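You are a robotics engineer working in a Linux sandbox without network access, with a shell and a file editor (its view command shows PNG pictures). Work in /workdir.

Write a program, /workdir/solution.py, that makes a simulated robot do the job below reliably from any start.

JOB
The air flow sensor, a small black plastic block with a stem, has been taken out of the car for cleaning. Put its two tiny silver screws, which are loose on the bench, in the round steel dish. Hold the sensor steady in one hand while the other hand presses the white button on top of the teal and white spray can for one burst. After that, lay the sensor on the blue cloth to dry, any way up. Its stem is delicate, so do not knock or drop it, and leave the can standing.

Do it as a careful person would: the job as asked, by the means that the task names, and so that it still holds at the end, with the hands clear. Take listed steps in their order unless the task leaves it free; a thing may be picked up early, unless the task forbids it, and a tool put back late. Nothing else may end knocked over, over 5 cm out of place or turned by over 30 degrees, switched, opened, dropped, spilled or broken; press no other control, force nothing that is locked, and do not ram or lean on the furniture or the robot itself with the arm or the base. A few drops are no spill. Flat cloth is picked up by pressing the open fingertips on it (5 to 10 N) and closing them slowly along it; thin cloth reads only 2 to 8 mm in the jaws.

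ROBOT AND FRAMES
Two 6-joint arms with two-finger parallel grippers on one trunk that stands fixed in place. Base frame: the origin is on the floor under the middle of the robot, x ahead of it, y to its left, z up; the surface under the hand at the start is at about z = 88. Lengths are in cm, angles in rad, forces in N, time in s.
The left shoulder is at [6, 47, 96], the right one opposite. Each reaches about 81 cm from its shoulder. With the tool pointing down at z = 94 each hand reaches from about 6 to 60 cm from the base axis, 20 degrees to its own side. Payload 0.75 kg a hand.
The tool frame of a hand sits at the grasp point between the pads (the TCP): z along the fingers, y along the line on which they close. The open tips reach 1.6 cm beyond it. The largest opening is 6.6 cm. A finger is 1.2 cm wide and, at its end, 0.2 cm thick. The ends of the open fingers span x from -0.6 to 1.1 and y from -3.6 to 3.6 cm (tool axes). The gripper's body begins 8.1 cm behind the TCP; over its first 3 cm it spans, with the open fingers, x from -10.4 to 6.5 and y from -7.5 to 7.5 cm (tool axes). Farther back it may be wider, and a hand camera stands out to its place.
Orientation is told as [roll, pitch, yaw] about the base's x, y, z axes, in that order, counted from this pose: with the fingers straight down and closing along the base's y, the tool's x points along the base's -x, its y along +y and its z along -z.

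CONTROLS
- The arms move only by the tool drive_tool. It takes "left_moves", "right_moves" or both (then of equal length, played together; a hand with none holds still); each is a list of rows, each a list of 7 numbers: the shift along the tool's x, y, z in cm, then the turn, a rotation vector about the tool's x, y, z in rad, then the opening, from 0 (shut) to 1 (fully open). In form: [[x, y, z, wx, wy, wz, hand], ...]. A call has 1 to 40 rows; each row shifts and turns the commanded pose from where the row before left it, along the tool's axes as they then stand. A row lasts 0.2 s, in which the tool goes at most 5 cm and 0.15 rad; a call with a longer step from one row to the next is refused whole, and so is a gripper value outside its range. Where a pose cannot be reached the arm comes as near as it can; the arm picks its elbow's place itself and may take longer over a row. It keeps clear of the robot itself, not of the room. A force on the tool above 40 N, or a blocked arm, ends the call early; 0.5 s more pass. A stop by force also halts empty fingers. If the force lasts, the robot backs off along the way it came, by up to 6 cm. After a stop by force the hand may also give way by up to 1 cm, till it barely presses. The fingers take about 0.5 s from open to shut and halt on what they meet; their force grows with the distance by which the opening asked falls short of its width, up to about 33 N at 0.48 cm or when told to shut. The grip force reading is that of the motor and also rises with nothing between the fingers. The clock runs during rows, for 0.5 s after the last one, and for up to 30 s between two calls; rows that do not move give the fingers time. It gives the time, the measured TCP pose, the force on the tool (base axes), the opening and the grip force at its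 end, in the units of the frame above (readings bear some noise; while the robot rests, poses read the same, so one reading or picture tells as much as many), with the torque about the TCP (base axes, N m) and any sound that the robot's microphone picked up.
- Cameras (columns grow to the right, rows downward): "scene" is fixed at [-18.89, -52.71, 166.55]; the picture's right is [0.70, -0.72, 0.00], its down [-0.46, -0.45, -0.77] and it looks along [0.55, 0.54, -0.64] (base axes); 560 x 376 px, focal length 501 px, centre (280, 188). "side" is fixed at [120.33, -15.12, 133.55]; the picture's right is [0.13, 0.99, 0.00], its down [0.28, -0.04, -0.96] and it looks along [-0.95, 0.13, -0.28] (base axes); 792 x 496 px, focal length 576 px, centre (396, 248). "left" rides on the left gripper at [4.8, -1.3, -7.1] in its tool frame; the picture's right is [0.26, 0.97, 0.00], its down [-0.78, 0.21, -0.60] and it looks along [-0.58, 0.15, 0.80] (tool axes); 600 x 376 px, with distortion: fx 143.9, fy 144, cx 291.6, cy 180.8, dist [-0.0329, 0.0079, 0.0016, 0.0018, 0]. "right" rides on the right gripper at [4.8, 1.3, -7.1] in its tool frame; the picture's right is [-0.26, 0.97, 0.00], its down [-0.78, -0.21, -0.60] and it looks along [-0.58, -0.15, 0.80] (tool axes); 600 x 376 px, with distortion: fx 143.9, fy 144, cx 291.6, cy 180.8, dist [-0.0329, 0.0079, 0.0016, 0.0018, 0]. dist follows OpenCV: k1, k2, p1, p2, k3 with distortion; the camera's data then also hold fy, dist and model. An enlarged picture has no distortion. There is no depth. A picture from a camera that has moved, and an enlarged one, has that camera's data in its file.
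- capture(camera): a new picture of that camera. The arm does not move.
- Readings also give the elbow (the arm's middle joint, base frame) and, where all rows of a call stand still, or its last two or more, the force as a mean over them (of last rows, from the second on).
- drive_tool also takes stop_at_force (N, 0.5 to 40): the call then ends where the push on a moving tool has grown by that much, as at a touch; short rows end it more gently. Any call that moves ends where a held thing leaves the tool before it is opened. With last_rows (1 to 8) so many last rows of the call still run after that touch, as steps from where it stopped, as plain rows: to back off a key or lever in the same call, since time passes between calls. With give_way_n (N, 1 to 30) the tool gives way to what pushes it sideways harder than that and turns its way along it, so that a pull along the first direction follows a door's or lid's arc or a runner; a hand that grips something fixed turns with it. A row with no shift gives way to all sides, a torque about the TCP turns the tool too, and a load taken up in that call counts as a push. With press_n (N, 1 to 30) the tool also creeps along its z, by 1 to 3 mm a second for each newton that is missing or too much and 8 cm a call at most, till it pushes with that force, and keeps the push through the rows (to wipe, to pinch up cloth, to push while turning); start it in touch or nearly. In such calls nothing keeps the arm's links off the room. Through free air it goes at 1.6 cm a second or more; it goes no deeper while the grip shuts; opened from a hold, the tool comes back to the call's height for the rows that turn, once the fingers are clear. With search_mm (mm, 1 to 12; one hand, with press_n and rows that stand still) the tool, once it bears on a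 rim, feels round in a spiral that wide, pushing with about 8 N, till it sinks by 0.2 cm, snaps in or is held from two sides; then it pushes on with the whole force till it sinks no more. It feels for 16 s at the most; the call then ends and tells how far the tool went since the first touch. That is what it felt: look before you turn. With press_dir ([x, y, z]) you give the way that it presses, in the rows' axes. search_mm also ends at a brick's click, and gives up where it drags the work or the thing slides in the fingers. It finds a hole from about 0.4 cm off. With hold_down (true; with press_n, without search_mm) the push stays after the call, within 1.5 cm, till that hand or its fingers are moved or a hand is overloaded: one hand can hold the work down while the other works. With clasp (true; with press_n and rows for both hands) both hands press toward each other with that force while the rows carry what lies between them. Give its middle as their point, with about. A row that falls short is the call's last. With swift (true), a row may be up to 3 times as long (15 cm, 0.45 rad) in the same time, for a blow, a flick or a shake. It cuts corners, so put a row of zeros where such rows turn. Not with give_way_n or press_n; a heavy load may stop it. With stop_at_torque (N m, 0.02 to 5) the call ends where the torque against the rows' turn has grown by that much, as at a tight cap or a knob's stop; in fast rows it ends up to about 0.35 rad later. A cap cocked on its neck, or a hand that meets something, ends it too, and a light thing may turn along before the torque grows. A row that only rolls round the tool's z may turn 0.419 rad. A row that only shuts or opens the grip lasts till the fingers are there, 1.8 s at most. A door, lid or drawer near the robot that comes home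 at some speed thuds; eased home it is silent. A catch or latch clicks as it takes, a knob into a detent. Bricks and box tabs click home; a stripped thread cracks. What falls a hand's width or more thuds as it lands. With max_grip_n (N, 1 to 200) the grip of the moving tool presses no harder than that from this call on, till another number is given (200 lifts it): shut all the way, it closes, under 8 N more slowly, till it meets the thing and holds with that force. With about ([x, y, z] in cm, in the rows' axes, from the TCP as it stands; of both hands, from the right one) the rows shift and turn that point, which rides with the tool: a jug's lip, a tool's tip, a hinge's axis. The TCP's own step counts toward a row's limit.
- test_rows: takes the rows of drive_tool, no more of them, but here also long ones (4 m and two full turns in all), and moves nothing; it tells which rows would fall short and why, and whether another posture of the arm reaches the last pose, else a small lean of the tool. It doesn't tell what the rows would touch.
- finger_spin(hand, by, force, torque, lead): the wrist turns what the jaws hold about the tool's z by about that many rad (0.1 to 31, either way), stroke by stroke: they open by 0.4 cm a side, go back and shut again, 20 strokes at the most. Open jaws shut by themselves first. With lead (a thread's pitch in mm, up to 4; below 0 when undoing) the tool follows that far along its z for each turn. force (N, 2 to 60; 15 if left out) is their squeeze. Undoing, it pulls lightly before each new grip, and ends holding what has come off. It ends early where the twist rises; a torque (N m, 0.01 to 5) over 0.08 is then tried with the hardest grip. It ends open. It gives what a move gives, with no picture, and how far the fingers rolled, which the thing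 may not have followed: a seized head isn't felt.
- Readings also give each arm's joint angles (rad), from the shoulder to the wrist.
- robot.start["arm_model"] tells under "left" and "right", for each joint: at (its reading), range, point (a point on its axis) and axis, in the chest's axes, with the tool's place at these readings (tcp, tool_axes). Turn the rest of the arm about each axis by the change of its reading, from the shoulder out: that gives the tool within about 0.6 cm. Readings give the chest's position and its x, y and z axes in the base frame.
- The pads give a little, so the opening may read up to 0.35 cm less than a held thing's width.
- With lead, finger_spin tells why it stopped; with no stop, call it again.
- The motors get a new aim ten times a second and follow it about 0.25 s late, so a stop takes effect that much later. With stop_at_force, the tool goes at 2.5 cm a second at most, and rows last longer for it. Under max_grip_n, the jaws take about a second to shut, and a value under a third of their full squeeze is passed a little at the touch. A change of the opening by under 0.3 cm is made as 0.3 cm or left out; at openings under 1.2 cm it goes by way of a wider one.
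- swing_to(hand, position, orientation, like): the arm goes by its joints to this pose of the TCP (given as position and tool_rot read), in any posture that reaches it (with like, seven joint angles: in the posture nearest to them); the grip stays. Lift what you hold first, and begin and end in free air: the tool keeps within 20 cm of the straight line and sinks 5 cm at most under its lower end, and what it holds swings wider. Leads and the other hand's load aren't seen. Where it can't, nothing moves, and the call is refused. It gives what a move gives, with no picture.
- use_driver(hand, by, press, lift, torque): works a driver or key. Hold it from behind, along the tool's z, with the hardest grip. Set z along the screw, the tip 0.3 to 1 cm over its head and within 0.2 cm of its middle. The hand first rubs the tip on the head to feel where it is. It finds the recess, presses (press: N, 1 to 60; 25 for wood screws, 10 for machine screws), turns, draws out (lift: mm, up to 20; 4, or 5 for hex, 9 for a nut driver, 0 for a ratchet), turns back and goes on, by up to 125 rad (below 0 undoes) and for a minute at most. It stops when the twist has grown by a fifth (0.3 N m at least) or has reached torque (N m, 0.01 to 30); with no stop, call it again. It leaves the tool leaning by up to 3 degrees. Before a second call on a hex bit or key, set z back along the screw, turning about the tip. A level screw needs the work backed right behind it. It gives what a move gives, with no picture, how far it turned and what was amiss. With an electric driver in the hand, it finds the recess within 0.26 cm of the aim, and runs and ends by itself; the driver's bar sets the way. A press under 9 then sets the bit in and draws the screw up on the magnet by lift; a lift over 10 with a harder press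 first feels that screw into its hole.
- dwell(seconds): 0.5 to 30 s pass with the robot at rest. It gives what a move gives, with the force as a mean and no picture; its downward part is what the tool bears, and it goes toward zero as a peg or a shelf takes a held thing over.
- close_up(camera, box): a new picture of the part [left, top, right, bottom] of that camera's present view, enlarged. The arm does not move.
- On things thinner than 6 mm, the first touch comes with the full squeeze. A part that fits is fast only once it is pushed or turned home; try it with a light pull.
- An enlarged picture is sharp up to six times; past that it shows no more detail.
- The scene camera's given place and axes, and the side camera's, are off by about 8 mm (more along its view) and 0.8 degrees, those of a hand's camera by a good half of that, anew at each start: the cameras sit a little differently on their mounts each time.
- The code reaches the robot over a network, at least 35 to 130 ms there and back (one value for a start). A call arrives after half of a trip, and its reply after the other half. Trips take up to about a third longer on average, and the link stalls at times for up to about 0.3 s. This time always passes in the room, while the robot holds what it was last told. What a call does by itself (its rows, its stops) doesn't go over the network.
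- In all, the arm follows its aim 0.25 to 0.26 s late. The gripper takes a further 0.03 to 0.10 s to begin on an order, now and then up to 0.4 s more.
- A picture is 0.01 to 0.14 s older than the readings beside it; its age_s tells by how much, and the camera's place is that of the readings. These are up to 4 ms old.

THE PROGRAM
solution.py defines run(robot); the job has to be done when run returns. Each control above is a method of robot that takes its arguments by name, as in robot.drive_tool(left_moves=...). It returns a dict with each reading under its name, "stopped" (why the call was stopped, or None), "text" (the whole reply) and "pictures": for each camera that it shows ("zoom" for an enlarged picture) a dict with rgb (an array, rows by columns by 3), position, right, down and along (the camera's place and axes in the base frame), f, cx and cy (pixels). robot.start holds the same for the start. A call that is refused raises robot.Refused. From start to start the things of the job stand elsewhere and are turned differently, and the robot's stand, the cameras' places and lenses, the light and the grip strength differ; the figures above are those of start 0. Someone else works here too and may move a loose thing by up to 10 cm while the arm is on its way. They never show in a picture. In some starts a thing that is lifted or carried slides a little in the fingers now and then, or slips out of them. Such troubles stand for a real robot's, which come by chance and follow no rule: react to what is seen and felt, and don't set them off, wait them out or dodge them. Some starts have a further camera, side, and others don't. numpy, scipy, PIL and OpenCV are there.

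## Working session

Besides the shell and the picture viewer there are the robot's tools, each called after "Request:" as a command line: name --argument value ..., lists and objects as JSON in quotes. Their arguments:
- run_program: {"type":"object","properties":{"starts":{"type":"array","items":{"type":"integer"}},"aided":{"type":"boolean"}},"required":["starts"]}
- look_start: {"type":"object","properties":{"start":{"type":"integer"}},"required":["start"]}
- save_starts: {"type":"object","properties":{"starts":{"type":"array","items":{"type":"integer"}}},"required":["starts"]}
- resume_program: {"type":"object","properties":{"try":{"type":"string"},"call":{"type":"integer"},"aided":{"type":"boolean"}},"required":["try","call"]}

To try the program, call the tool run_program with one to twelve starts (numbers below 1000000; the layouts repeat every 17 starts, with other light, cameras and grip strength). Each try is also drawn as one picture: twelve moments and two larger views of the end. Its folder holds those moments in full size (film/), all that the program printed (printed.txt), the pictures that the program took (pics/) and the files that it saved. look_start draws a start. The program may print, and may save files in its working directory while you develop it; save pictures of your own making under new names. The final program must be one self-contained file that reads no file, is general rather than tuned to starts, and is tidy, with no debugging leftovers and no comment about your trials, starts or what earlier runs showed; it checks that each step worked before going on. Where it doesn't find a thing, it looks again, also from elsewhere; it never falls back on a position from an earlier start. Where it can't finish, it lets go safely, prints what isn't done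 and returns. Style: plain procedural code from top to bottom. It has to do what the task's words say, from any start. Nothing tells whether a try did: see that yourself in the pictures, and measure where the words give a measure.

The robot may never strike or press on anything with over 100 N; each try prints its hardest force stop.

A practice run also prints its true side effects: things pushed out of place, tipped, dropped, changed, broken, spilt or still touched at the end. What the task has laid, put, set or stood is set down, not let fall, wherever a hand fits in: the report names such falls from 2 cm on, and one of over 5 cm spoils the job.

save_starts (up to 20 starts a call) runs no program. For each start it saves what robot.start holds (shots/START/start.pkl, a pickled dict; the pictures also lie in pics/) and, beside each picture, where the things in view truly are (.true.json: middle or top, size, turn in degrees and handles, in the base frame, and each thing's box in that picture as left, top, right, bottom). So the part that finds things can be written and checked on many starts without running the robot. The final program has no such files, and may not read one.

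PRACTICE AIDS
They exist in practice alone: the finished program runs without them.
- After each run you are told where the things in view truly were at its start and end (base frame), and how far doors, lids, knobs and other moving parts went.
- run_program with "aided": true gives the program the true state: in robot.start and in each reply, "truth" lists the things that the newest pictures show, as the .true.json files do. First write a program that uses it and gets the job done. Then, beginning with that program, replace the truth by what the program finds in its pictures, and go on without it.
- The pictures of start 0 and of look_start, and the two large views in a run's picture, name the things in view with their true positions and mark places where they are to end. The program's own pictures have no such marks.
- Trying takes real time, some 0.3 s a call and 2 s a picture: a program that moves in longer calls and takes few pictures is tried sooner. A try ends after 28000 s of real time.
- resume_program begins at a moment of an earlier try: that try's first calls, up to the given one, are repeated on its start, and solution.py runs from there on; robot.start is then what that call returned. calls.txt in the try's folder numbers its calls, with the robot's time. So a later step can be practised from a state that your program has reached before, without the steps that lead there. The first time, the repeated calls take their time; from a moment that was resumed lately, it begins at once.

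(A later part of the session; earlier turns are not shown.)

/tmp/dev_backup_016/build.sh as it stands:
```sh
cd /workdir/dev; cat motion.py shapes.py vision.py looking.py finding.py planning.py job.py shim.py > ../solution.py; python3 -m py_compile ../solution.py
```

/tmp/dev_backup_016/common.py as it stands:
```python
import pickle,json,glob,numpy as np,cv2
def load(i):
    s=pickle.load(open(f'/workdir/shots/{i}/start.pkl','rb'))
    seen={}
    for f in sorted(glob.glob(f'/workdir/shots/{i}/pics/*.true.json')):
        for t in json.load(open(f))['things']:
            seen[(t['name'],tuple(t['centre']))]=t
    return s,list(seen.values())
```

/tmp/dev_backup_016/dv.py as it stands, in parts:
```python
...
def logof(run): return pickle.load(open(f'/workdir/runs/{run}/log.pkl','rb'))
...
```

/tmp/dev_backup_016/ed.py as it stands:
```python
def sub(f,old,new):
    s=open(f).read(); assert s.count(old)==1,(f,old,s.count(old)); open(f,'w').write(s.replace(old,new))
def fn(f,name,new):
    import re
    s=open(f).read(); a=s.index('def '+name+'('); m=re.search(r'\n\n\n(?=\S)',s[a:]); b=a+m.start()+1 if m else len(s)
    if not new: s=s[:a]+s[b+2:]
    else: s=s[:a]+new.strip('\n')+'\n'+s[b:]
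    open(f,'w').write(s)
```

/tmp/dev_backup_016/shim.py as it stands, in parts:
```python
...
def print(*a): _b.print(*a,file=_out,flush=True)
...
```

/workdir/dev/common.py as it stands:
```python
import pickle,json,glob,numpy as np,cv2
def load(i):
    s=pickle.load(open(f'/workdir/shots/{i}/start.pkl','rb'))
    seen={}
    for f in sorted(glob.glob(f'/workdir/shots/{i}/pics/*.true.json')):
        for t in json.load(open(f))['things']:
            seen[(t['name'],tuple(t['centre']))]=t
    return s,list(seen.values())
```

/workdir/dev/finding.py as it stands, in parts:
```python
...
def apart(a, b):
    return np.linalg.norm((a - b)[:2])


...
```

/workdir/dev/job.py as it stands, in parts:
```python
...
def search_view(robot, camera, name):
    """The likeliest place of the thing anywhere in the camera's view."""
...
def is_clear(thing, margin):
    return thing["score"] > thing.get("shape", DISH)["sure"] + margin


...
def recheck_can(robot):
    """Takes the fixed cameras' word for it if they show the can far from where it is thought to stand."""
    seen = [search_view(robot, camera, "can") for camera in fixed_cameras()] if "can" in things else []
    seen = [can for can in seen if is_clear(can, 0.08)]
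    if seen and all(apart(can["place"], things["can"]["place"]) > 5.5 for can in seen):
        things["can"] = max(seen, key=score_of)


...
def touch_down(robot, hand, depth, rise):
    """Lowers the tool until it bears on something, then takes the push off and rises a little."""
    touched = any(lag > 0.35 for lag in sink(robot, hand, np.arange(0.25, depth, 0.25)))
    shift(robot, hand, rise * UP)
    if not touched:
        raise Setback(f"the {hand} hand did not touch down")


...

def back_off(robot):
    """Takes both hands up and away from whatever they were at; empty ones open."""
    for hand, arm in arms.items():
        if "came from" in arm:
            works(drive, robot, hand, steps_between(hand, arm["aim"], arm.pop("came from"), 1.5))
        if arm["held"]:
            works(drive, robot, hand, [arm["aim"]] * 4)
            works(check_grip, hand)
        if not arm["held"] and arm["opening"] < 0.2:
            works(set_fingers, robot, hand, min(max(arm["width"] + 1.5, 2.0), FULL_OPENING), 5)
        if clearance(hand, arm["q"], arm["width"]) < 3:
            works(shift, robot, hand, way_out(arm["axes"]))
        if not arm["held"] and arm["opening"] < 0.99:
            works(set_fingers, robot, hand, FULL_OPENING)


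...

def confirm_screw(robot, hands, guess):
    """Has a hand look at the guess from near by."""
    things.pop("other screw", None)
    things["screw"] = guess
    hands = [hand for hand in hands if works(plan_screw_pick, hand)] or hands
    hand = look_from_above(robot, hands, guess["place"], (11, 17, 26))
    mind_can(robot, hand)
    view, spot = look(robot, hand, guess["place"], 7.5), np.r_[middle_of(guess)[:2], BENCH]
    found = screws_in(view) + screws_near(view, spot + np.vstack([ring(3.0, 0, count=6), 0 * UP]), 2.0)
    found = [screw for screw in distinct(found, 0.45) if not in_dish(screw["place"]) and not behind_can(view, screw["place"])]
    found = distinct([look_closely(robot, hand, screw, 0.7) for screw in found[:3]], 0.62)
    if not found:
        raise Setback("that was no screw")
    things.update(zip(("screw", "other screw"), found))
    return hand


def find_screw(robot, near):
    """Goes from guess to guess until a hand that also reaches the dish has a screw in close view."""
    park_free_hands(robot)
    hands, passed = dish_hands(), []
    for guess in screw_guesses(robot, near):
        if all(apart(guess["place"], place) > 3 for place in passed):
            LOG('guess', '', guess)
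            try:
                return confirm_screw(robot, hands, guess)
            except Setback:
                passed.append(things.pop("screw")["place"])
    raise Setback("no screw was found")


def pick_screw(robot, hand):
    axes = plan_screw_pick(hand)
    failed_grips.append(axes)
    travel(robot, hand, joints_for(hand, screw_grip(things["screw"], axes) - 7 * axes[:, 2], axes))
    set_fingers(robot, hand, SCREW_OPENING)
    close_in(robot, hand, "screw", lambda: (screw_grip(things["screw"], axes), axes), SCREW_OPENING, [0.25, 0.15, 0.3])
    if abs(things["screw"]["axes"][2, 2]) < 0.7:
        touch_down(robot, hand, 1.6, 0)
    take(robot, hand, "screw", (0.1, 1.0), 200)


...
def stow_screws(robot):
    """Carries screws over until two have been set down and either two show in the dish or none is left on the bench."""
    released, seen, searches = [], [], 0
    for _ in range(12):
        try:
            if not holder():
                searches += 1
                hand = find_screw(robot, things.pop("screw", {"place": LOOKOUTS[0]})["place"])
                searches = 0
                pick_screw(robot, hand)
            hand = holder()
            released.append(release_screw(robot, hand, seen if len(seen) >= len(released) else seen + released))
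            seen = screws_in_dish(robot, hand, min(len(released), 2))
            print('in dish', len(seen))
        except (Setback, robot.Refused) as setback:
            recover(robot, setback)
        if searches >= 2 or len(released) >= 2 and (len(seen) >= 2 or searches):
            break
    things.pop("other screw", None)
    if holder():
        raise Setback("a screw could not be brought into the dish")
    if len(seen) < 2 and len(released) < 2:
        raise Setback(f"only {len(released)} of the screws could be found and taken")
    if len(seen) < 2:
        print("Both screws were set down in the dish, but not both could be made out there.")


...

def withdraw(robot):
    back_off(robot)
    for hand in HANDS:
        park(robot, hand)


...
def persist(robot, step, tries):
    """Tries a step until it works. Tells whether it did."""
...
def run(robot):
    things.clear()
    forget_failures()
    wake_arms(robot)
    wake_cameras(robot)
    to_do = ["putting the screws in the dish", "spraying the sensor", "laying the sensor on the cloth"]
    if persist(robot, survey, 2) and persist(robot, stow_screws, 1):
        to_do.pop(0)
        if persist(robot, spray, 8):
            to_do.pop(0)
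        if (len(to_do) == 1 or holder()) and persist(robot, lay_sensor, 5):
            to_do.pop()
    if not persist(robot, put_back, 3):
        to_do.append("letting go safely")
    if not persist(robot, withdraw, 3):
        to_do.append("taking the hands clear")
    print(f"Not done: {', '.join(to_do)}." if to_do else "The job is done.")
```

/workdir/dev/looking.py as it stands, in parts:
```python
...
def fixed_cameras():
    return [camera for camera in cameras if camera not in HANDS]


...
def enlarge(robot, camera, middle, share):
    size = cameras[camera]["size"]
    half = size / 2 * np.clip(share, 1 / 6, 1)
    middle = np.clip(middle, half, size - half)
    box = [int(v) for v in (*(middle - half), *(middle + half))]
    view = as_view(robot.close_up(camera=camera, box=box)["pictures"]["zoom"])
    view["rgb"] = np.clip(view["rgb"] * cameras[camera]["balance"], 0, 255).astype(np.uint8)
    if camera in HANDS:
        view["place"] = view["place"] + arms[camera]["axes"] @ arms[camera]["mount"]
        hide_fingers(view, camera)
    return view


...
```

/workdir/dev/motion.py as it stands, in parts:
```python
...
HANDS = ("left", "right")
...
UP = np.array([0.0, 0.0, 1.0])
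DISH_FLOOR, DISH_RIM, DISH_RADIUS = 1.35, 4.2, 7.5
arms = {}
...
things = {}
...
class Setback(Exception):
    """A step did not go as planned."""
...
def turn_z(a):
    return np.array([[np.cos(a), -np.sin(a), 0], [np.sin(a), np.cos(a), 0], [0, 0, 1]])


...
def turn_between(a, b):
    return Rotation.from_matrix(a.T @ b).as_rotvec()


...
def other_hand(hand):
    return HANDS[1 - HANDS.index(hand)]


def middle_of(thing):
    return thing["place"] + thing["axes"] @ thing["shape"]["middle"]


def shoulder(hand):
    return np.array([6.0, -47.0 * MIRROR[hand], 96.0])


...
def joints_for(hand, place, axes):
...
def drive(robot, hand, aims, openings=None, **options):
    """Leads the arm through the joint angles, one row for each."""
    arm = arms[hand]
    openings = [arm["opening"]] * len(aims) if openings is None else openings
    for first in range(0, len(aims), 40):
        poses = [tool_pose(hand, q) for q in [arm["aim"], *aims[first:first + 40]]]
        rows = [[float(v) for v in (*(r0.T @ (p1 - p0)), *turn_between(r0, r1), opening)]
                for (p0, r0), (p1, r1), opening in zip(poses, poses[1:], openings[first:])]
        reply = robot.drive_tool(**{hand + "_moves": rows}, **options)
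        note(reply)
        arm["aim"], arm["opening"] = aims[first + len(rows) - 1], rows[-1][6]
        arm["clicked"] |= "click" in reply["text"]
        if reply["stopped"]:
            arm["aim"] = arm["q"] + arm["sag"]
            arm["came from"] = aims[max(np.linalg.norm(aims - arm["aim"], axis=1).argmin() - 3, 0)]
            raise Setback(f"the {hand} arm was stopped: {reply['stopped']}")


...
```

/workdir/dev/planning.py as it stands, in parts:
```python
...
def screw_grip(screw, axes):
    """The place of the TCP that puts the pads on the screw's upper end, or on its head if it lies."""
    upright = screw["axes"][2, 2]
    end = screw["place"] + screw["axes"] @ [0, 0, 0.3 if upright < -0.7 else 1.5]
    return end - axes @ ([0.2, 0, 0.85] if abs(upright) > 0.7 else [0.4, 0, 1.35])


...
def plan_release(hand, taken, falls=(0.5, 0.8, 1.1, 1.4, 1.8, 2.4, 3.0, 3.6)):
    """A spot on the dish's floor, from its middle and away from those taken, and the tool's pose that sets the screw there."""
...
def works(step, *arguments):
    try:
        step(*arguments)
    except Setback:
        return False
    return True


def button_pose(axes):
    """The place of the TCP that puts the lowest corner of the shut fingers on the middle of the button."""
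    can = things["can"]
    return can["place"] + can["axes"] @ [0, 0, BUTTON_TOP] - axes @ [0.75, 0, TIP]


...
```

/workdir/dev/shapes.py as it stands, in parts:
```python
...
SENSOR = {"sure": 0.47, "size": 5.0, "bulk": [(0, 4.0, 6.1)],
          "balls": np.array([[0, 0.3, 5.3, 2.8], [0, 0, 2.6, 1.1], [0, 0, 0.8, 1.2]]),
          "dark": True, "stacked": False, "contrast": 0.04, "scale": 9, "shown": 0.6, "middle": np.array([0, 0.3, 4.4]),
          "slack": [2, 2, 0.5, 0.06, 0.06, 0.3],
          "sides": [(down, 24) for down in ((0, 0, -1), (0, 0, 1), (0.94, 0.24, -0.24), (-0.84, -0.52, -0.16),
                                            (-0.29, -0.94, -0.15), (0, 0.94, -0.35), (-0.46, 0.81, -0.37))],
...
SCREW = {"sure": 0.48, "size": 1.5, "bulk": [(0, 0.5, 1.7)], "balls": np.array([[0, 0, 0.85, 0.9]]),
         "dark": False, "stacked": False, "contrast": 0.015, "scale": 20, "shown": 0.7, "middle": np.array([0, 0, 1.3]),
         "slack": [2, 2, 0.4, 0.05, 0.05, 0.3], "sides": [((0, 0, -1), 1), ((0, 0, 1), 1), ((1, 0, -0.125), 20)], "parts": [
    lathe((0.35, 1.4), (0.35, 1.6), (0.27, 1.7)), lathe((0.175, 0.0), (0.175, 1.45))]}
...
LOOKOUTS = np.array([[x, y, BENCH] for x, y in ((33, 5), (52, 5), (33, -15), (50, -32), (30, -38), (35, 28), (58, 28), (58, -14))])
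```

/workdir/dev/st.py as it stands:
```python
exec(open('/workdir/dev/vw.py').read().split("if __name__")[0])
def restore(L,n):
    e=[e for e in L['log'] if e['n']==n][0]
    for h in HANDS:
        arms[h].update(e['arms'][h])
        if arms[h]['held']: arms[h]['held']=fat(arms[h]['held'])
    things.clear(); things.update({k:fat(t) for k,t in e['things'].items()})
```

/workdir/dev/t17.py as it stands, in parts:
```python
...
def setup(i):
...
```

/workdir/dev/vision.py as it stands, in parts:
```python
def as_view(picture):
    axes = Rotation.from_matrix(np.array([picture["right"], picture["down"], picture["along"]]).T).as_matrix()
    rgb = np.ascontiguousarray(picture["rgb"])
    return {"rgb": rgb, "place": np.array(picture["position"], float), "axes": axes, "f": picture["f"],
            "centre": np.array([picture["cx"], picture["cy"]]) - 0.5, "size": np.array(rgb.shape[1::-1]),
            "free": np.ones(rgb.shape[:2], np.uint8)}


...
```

View /workdir/dev/m.png

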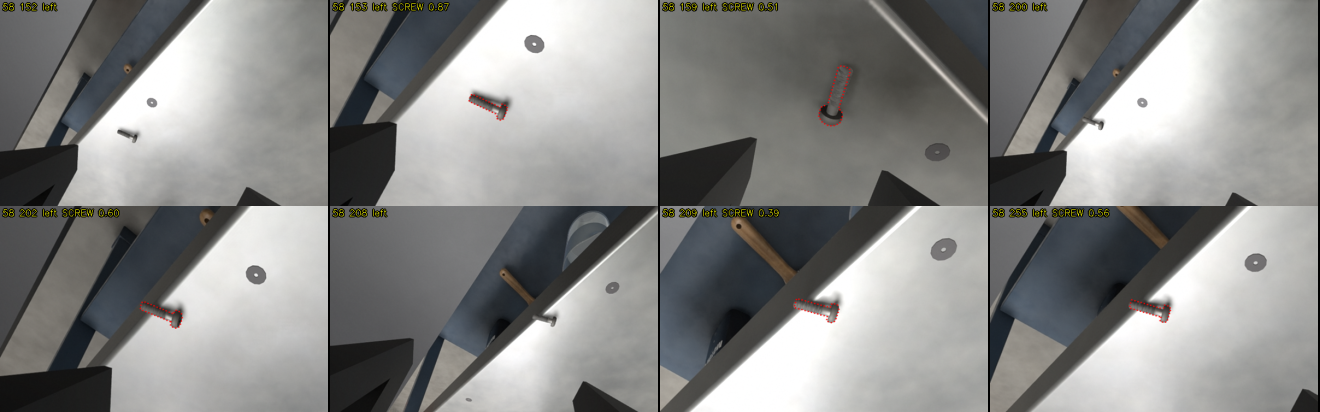

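```bash
cd /workdir/dev; python3 - <<'E'
from ed import *
sub('planning.py','''    return end - axes @ ([0.2, 0, 0.85] if abs(upright) > 0.7 else [0.4, 0, 1.35])''','''    return end - (axes @ [0.2, 0, 0.85] if abs(upright) > 0.7 else axes @ [0.4, 0, 1.35] - 0.35 * UP)''')
sub('planning.py','or on its head if it lies.','or just over its head if it lies.')
sub('job.py','touch_down(robot, hand, 1.6, 0)','touch_down(robot, hand, 2.1, 0)')
sub('job.py','def confirm_screw(robot, hands, guess):','def confirm_screw(robot, hands, guess, least):')
sub('job.py','for screw in found[:3]], 0.62)','for screw in found[:3]], least)')
sub('job.py','def find_screw(robot, near):','def find_screw(robot, near, least):')
sub('job.py','return confirm_screw(robot, hands, guess)','return confirm_screw(robot, hands, guess, least)')
sub('job.py','''hand = find_screw(robot, things.pop("screw", {"place": LOOKOUTS[0]})["place"])''','''hand = find_screw(robot, things.pop("screw", {"place": LOOKOUTS[0]})["place"], 0.62 if searches == 1 else 0.53)''')
E
sh build.sh; cat > t56.py <<'E'
exec(open("/workdir/dev/st.py").read())
runs=sorted(os.path.basename(p) for g in sys.argv[1:] for p in glob.glob(f'/workdir/runs/{g}_*'))
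for run in runs:
    L=logof(run); G=L['log']; H=[]; W=[]
    for e in G:
        for h in HANDS:
            held=e['arms'][h]['held']
            if held and held['shape']=='SENSOR':
                m=held['place']+held['axes']@SENSOR['middle']
                if not H or np.abs(m-H[-1][0]).max()>0: H.append((m,held['axes']))
                if e.get(h+'_gripper_width'): W.append(e[h+'_gripper_width'])
    if len(H)>2:
        d=[np.linalg.norm(a[0]-H[1][0]) for a in H[2:]]; r=[np.linalg.norm(turn_between(a[1],H[1][1])) for a in H[2:]]
        if max(d)>.25 or max(r)>.1: print(run,np.array(d),np.array(r),min(W),max(W[:-1]))
E
python3 t56.py 016 017 018 019 020 021 022 023 | cut -c1-170
```

```text
016_start3 [0.17 0.29 0.34] [0.01 0.15 0.15] 3.2 3.2
018_start10 [0.64 0.96] [0.32 0.55] 3.9 3.9
019_start37 [0.05 0.2  0.3 ] [0.01 0.03 0.03] 4.07 4.15
019_start45 [0.32 0.41 0.31] [0.05 0.05 0.04] 3.96 3.96
```

```bash
cd /workdir/dev; cat > t57.py <<'E'
exec(open('t17.py').read().split("if __name__")[0])
for i in range(17):
    S=setup(i); c=things['can']['place']; d=lambda p:int(min(np.linalg.norm((p-shoulder(h))[:2]) for h in HANDS))
    print(i,c[:2],'dish',(things['dish']['place']-c)[:2].round(),d(things['dish']['place']),'screws',[(s-c)[:2].round().tolist() for s in S],[int(apart(s,shoulder('left'))) for s in S],'sensor',(things['sensor']['place']-c)[:2].round(),'cloth',(things['cloth']['place']-c)[:2])
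E
python3 t57.py
```

```text
0 [ 37. -13.] dish [15. 26.] 57 screws [[-11.0, 7.0], [1.0, 14.0]] [56, 55] sensor [ -5. -17.] cloth [16. -3.]
1 [ 37. -13.] dish [15. 24.] 58 screws [[-14.0, 25.0], [-4.0, 15.0]] [39, 52] sensor [ -8. -19.] cloth [16. -3.]
2 [ 37. -13.] dish [28. 24.] 68 screws [[-4.0, 9.0], [1.0, 22.0]] [57, 50] sensor [ 15. -20.] cloth [16. -3.]
3 [37. -8.] dish [16. 24.] 56 screws [[-6.0, -1.0], [-6.0, 17.0]] [61, 45] sensor [  1. -18.] cloth [16. -3.]
4 [ 37. -13.] dish [24. 22.] 67 screws [[-1.0, 30.0], [-12.0, 12.0]] [42, 51] sensor [ -6. -14.] cloth [16. -3.]
5 [ 42. -18.] dish [19. 17.] 72 screws [[-11.0, 14.0], [-2.0, 7.0]] [56, 67] sensor [  1. -17.] cloth [16. -3.]
6 [ 42. -13.] dish [12. 22.] 61 screws [[-6.0, 5.0], [-10.0, 14.0]] [62, 53] sensor [  5. -25.] cloth [16. -3.]
7 [ 37. -13.] dish [15. 21.] 60 screws [[-2.0, 10.0], [-7.0, 14.0]] [57, 52] sensor [ -3. -25.] cloth [16. -3.]
8 [ 37. -13.] dish [30. 26.] 69 screws [[13.0, 9.0], [0.0, 27.0]] [67, 45] sensor [ 18. -25.] cloth [16. -3.]
9 [ 37. -18.] dish [16. 23.] 63 screws [[-4.0, 17.0], [0.0, 10.0]] [55, 63] sensor [  3. -27.] cloth [16. -3.]
10 [37. 17.] dish [20. 24.] 51 screws [[1.0, 21.0], [6.0, 11.0]] [33, 41] sensor [ -8. -26.] cloth [16. -3.]
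11 [ 37. -18.] dish [26. 28.] 67 screws [[4.0, 15.0], [6.0, 14.0]] [60, 63] sensor [ 22. -20.] cloth [16. -3.]
12 [ 37. -13.] dish [16. 28.] 56 screws [[-9.0, 27.0], [-4.0, 33.0]] [39, 38] sensor [  5. -18.] cloth [16. -3.]
13 [ 42. -18.] dish [20. 23.] 69 screws [[4.0, 26.0], [8.0, 31.0]] [55, 55] sensor [  6. -23.] cloth [16. -3.]
14 [ 37. -13.] dish [23. 20.] 67 screws [[-4.0, 6.0], [10.0, 11.0]] [60, 63] sensor [ -3. -24.] cloth [16. -3.]
15 [37. -8.] dish [18. 27.] 56 screws [[3.0, 28.0], [3.0, 12.0]] [43, 55] sensor [ 12. -35.] cloth [16. -3.]
16 [37. -8.] dish [16. 25.] 55 screws [[3.0, 10.0], [-14.0, 4.0]] [56, 53] sensor [ -0. -20.] cloth [16. -3.]
```

```bash
cd /workdir/dev; cat > t58.py <<'E'
exec(open('t17.py').read().split("if __name__")[0])
rng=np.random.default_rng(int(sys.argv[1])); U=rng.uniform
from collections import Counter
C=Counter()
for it in range(int(sys.argv[2])):
    setup(0); c=np.array([rng.choice([37,37,42]),rng.choice([-18,-13,-13,-8,-3,17]),88.])
    while 1:
        d=c+[U(12,30),U(17,29),0]
        if min(apart(d,shoulder(h)) for h in HANDS)<73.5: break
    S=[]
    while len(S)<2:
        s=c+[U(-14,13),U(-2,34),0]
        if apart(s,c)>5.5 and apart(s,d)>11 and all(apart(s,o)>2.5 for o in S) and min(apart(s,shoulder(h)) for h in HANDS)<69 and not(s[0]-c[0]>3 and s[1]-c[1]<9): S.append(s)
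    while 1:
        m=c+[U(-9,22),U(-36,-14),0]
        if not(m[0]-c[0]>3 and m[1]-c[1]>-17.5): break
    things['can']['place']=c; things['dish']['place']=d; things['cloth']['place']=c+[16,-3,0]; yaw=U(-3.14,3.14); things['sensor'].update(place=m,axes=turn_z(yaw))
    bad=[]
    def T(name,f,*a):
        try: return f(*a)
        except Setback as e: bad.append(f'{name}')
    hands=T('dish',dish_hands) or []
    for h in hands[:1]:
        T('dishlook',plan_lookout,h,d+4.2*UP,(12,17,23)); r=plan_release(h,[])
        fall=r[1][2]-88-DISH_FLOOR-1.6*-r[2][2,2]
        if fall>1.8: bad.append(f'fall {fall:.1f}')
    for k in range(2):
        things['screw']=dict(shape=SCREW,place=S[k],axes=np.eye(3)); things['other screw']=dict(shape=SCREW,place=S[1-k],axes=np.eye(3))
        ok=[h for h in hands if works(plan_screw_pick,h)]
        if not ok: bad.append(f"screw {(S[k]-c)[:2].round(1)} other hand {[h for h in HANDS if works(plan_screw_pick,h)]}")
        else: T('screwlook',plan_lookout,ok[0],S[k],(11,17,26))
    del things['screw'],things['other screw']
    r=T(f'sensor {(m-c)[:2].round()} {yaw:.1f}',plan_sensor_pick,HANDS)
    if r:
        h,held=r; T('sensorlook',plan_lookout,h,middle_of(things['sensor']),(12,17,23)); del things['sensor']; arms[h]['held']=held
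        T('lay',plan_lay,h,things['cloth']['place']); oh=other_hand(h); T('canlook',plan_lookout,oh,middle_of(things['can']),(12,17,23)); a=T('press',plan_press,oh)
        if a is not None: arms[oh]['q']=joints_for(oh,button_pose(a),a); T('present',plan_presenting,h,np.array([-1,0,0.]))
    C.update(b.split()[0] for b in bad); C['all']+=1
    if bad: print(c[:2],'dish',(d-c)[:2].round(),hands,bad,flush=True)
print(C)
E
(timeout 560 python3 t58.py 0 70 > o0.txt & timeout 560 python3 t58.py 1 70 > o1.txt; wait); cat o0.txt o1.txt | cut -c1-170
```

```text
Counter({'all': 70})
[42. 17.] dish [26. 22.] ['left'] ['sensor [ 21. -18.] -0.2']
Counter({'all': 70, 'sensor': 1})
```

```bash
cd /workdir/dev; ls ../runs | tail -3; grep -n "LOG(\|print(" motion.py shapes.py vision.py looking.py finding.py planning.py job.py | cut -c1-150; grep -c INJECT ../solution.py; awk 'length>130' motion.py shapes.py vision.py looking.py finding.py planning.py job.py | wc -l; python3 -m pyflakes --version 2>&1 | head -1
```

```text
023_start57
023_start58
023_start60
looking.py:86:    print('mount', hand, round(score, 2), arm["mount"])
job.py:38:    LOG('fit', camera, found)
job.py:72:            LOG('found '+name, camera, best)
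job.py:218:            LOG('guess', '', guess)
job.py:287:            print('in dish', len(seen))
job.py:298:        print("Both screws were set down in the dish, but not both could be made out there.")
job.py:310:    LOG('held', hand, dict(found, shape=SENSOR))
job.py:353:    print('nozzle', way / np.linalg.norm(way), redness.max())
job.py:363:        print('press', arm["place"] - start, round(lag, 2), arm["clicked"])
job.py:409:    print('blue', seen.sum(), blue[seen].mean())
job.py:429:    print('touch', arm["place"] - place)
job.py:501:    print(f"Setback: {setback}.")
job.py:533:    print(f"Not done: {', '.join(to_do)}." if to_do else "The job is done.")
0
6
python3.13: No module named pyflakes
```

```bash
cd /workdir/dev; python3 - <<'E'
from ed import *
sub('motion.py','''        reply = robot.drive_tool(**{hand + "_moves": rows}, **options)
''','''        try:
            reply = robot.drive_tool(**{hand + "_moves": rows}, **options)
        except robot.Refused as refusal:
            raise Setback(f"a move of the {hand} arm was refused: {refusal}")
''')
sub('looking.py','''    view = as_view(robot.close_up(camera=camera, box=box)["pictures"]["zoom"])
''','''    try:
        view = as_view(robot.close_up(camera=camera, box=box)["pictures"]["zoom"])
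    except robot.Refused as refusal:
        raise Setback(f"a picture was refused: {refusal}")
''')
s=open('job.py').read().replace('except (Setback, robot.Refused) as setback','except Setback as setback'); open('job.py','w').write(s)
sub('job.py','''    back_off(robot)
    recheck_can(robot)
''','''    back_off(robot)
    works(recheck_can, robot)
''')
sub('job.py','''def withdraw(robot):''','''def check_can_stands(robot):
    if not any(is_clear(search_view(robot, camera, "can"), 0) for camera in fixed_cameras()):
        raise Setback("the can does not show upright")


def withdraw(robot):''')
sub('job.py','''        to_do.append("taking the hands clear")
''','''        to_do.append("taking the hands clear")
    if not persist(robot, check_can_stands, 2):
        to_do.append("making sure that the can still stands")
''')
E
awk 'length>126 {print FILENAME":"FNR": "$0}' motion.py shapes.py vision.py looking.py finding.py planning.py job.py
```

```text
motion.py:122:     """The gaps to the bench, to each known thing and to the other arm. A hand that is to touch nothing also stays over low clutter."""
motion.py:211:     """Aims ahead of the path by the joints' sag and friction. The lead for friction ends with the move, or the arm creeps on."""
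shapes.py:56: LOOKOUTS = np.array([[x, y, BENCH] for x, y in ((33, 5), (52, 5), (33, -15), (50, -32), (30, -38), (35, 28), (58, 28), (58, -14))])
vision.py:99:     maps = [cv2.dilate(edge_strength(shape, gx, gy, np.cos(a), np.sin(a)), np.ones((3, 3))) for a in np.arange(16) * np.pi / 8]
looking.py:71:         shows = (np.abs(uv[:, None] - uv) < 0.45 * shares[:, None, None] * whole["size"]).all(2) & (shares[:, None] < 1.5 * shares)
finding.py:88:     teal = cv2.morphologyEx(((g > 1.6 * r) & (b > 0.8 * g) & (b < 1.3 * g)).astype(np.uint8), cv2.MORPH_CLOSE, np.ones((5, 5)))
planning.py:30:                 rating = roominess(hand, place, axes, 0 * UP, FULL_OPENING, least=3.0) - 2 * abs(tilt - 0.45) - off - 0.4 * height
planning.py:47:         rating -= 6 * (axes[:, 1] @ screw["axes"][:, 2]) ** 2 + 3 * backdrop(screw["place"], axes) + staleness(axes, failed_grips)
planning.py:57:     """A spot on the dish's floor, from its middle and away from those taken, and the tool's pose that sets the screw there."""
planning.py:71:                 options.append((room - abs(tilt - 0.35) - 1.5 * crowding - 3.5 * fall - 10 * max(0, fall - 1.2), offset, place, axes))
planning.py:111:     offsets = np.array([[0, 0, 0], [-2.5, 0, 0], [-5, 0, 0], [0, 4, 0], [0, -4, 0], [-3.5, 3.5, 0], [-3.5, -3.5, 0]]) @ heading.T
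planning.py:142:             options += [(roominess(hand, place, axes, -8 * axes[:, 2], opening, "sensor", 1.0) + worth, hand, held) for hand in hands]
job.py:43:     """Places the thing afresh, and with it the height at which this arm meets the bench. Where views stay poor, less will do."""
job.py:92:     """Places the can afresh if the hand works next to it. The fingers may hide much of it, so only a small change is believed."""
job.py:120:         if np.linalg.norm(turn_between(arm["axes"], axes)) > 0.35 or joint_room(goal) < -0.1 or clearance(hand, goal, width, name) < 0.2:
job.py:281:                 hand = find_screw(robot, things.pop("screw", {"place": LOOKOUTS[0]})["place"], 0.62 if searches == 1 else 0.53)
job.py:431:     things["sensor"] = {"shape": SENSOR, "place": arm["place"] + arm["axes"] @ held["place"], "axes": arm["axes"] @ held["axes"]}
```

```bash
cd /workdir/dev && cat build.sh && wc -l motion.py shapes.py vision.py looking.py finding.py planning.py job.py shim.py && awk 'length>126 {print FILENAME":"FNR": "$0}' motion.py shapes.py vision.py looking.py finding.py planning.py job.py
```

```text
cd /workdir/dev; cat motion.py shapes.py vision.py looking.py finding.py planning.py job.py shim.py > ../solution.py; python3 -m py_compile ../solution.py
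  287 motion.py
   56 shapes.py
  149 vision.py
  100 looking.py
  201 finding.py
  200 planning.py
  540 job.py
   41 shim.py
 1574 total
motion.py:122:     """The gaps to the bench, to each known thing and to the other arm. A hand that is to touch nothing also stays over low clutter."""
motion.py:211:     """Aims ahead of the path by the joints' sag and friction. The lead for friction ends with the move, or the arm creeps on."""
shapes.py:56: LOOKOUTS = np.array([[x, y, BENCH] for x, y in ((33, 5), (52, 5), (33, -15), (50, -32), (30, -38), (35, 28), (58, 28), (58, -14))])
vision.py:99:     maps = [cv2.dilate(edge_strength(shape, gx, gy, np.cos(a), np.sin(a)), np.ones((3, 3))) for a in np.arange(16) * np.pi / 8]
looking.py:71:         shows = (np.abs(uv[:, None] - uv) < 0.45 * shares[:, None, None] * whole["size"]).all(2) & (shares[:, None] < 1.5 * shares)
finding.py:88:     teal = cv2.morphologyEx(((g > 1.6 * r) & (b > 0.8 * g) & (b < 1.3 * g)).astype(np.uint8), cv2.MORPH_CLOSE, np.ones((5, 5)))
planning.py:30:                 rating = roominess(hand, place, axes, 0 * UP, FULL_OPENING, least=3.0) - 2 * abs(tilt - 0.45) - off - 0.4 * height
planning.py:47:         rating -= 6 * (axes[:, 1] @ screw["axes"][:, 2]) ** 2 + 3 * backdrop(screw["place"], axes) + staleness(axes, failed_grips)
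planning.py:57:     """A spot on the dish's floor, from its middle and away from those taken, and the tool's pose that sets the screw there."""
planning.py:71:                 options.append((room - abs(tilt - 0.35) - 1.5 * crowding - 3.5 * fall - 10 * max(0, fall - 1.2), offset, place, axes))
planning.py:111:     offsets = np.array([[0, 0, 0], [-2.5, 0, 0], [-5, 0, 0], [0, 4, 0], [0, -4, 0], [-3.5, 3.5, 0], [-3.5, -3.5, 0]]) @ heading.T
planning.py:142:             options += [(roominess(hand, place, axes, -8 * axes[:, 2], opening, "sensor", 1.0) + worth, hand, held) for hand in hands]
job.py:43:     """Places the thing afresh, and with it the height at which this arm meets the bench. Where views stay poor, less will do."""
job.py:92:     """Places the can afresh if the hand works next to it. The fingers may hide much of it, so only a small change is believed."""
job.py:120:         if np.linalg.norm(turn_between(arm["axes"], axes)) > 0.35 or joint_room(goal) < -0.1 or clearance(hand, goal, width, name) < 0.2:
job.py:281:                 hand = find_screw(robot, things.pop("screw", {"place": LOOKOUTS[0]})["place"], 0.62 if searches == 1 else 0.53)
job.py:431:     things["sensor"] = {"shape": SENSOR, "place": arm["place"] + arm["axes"] @ held["place"], "axes": arm["axes"] @ held["axes"]}
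```

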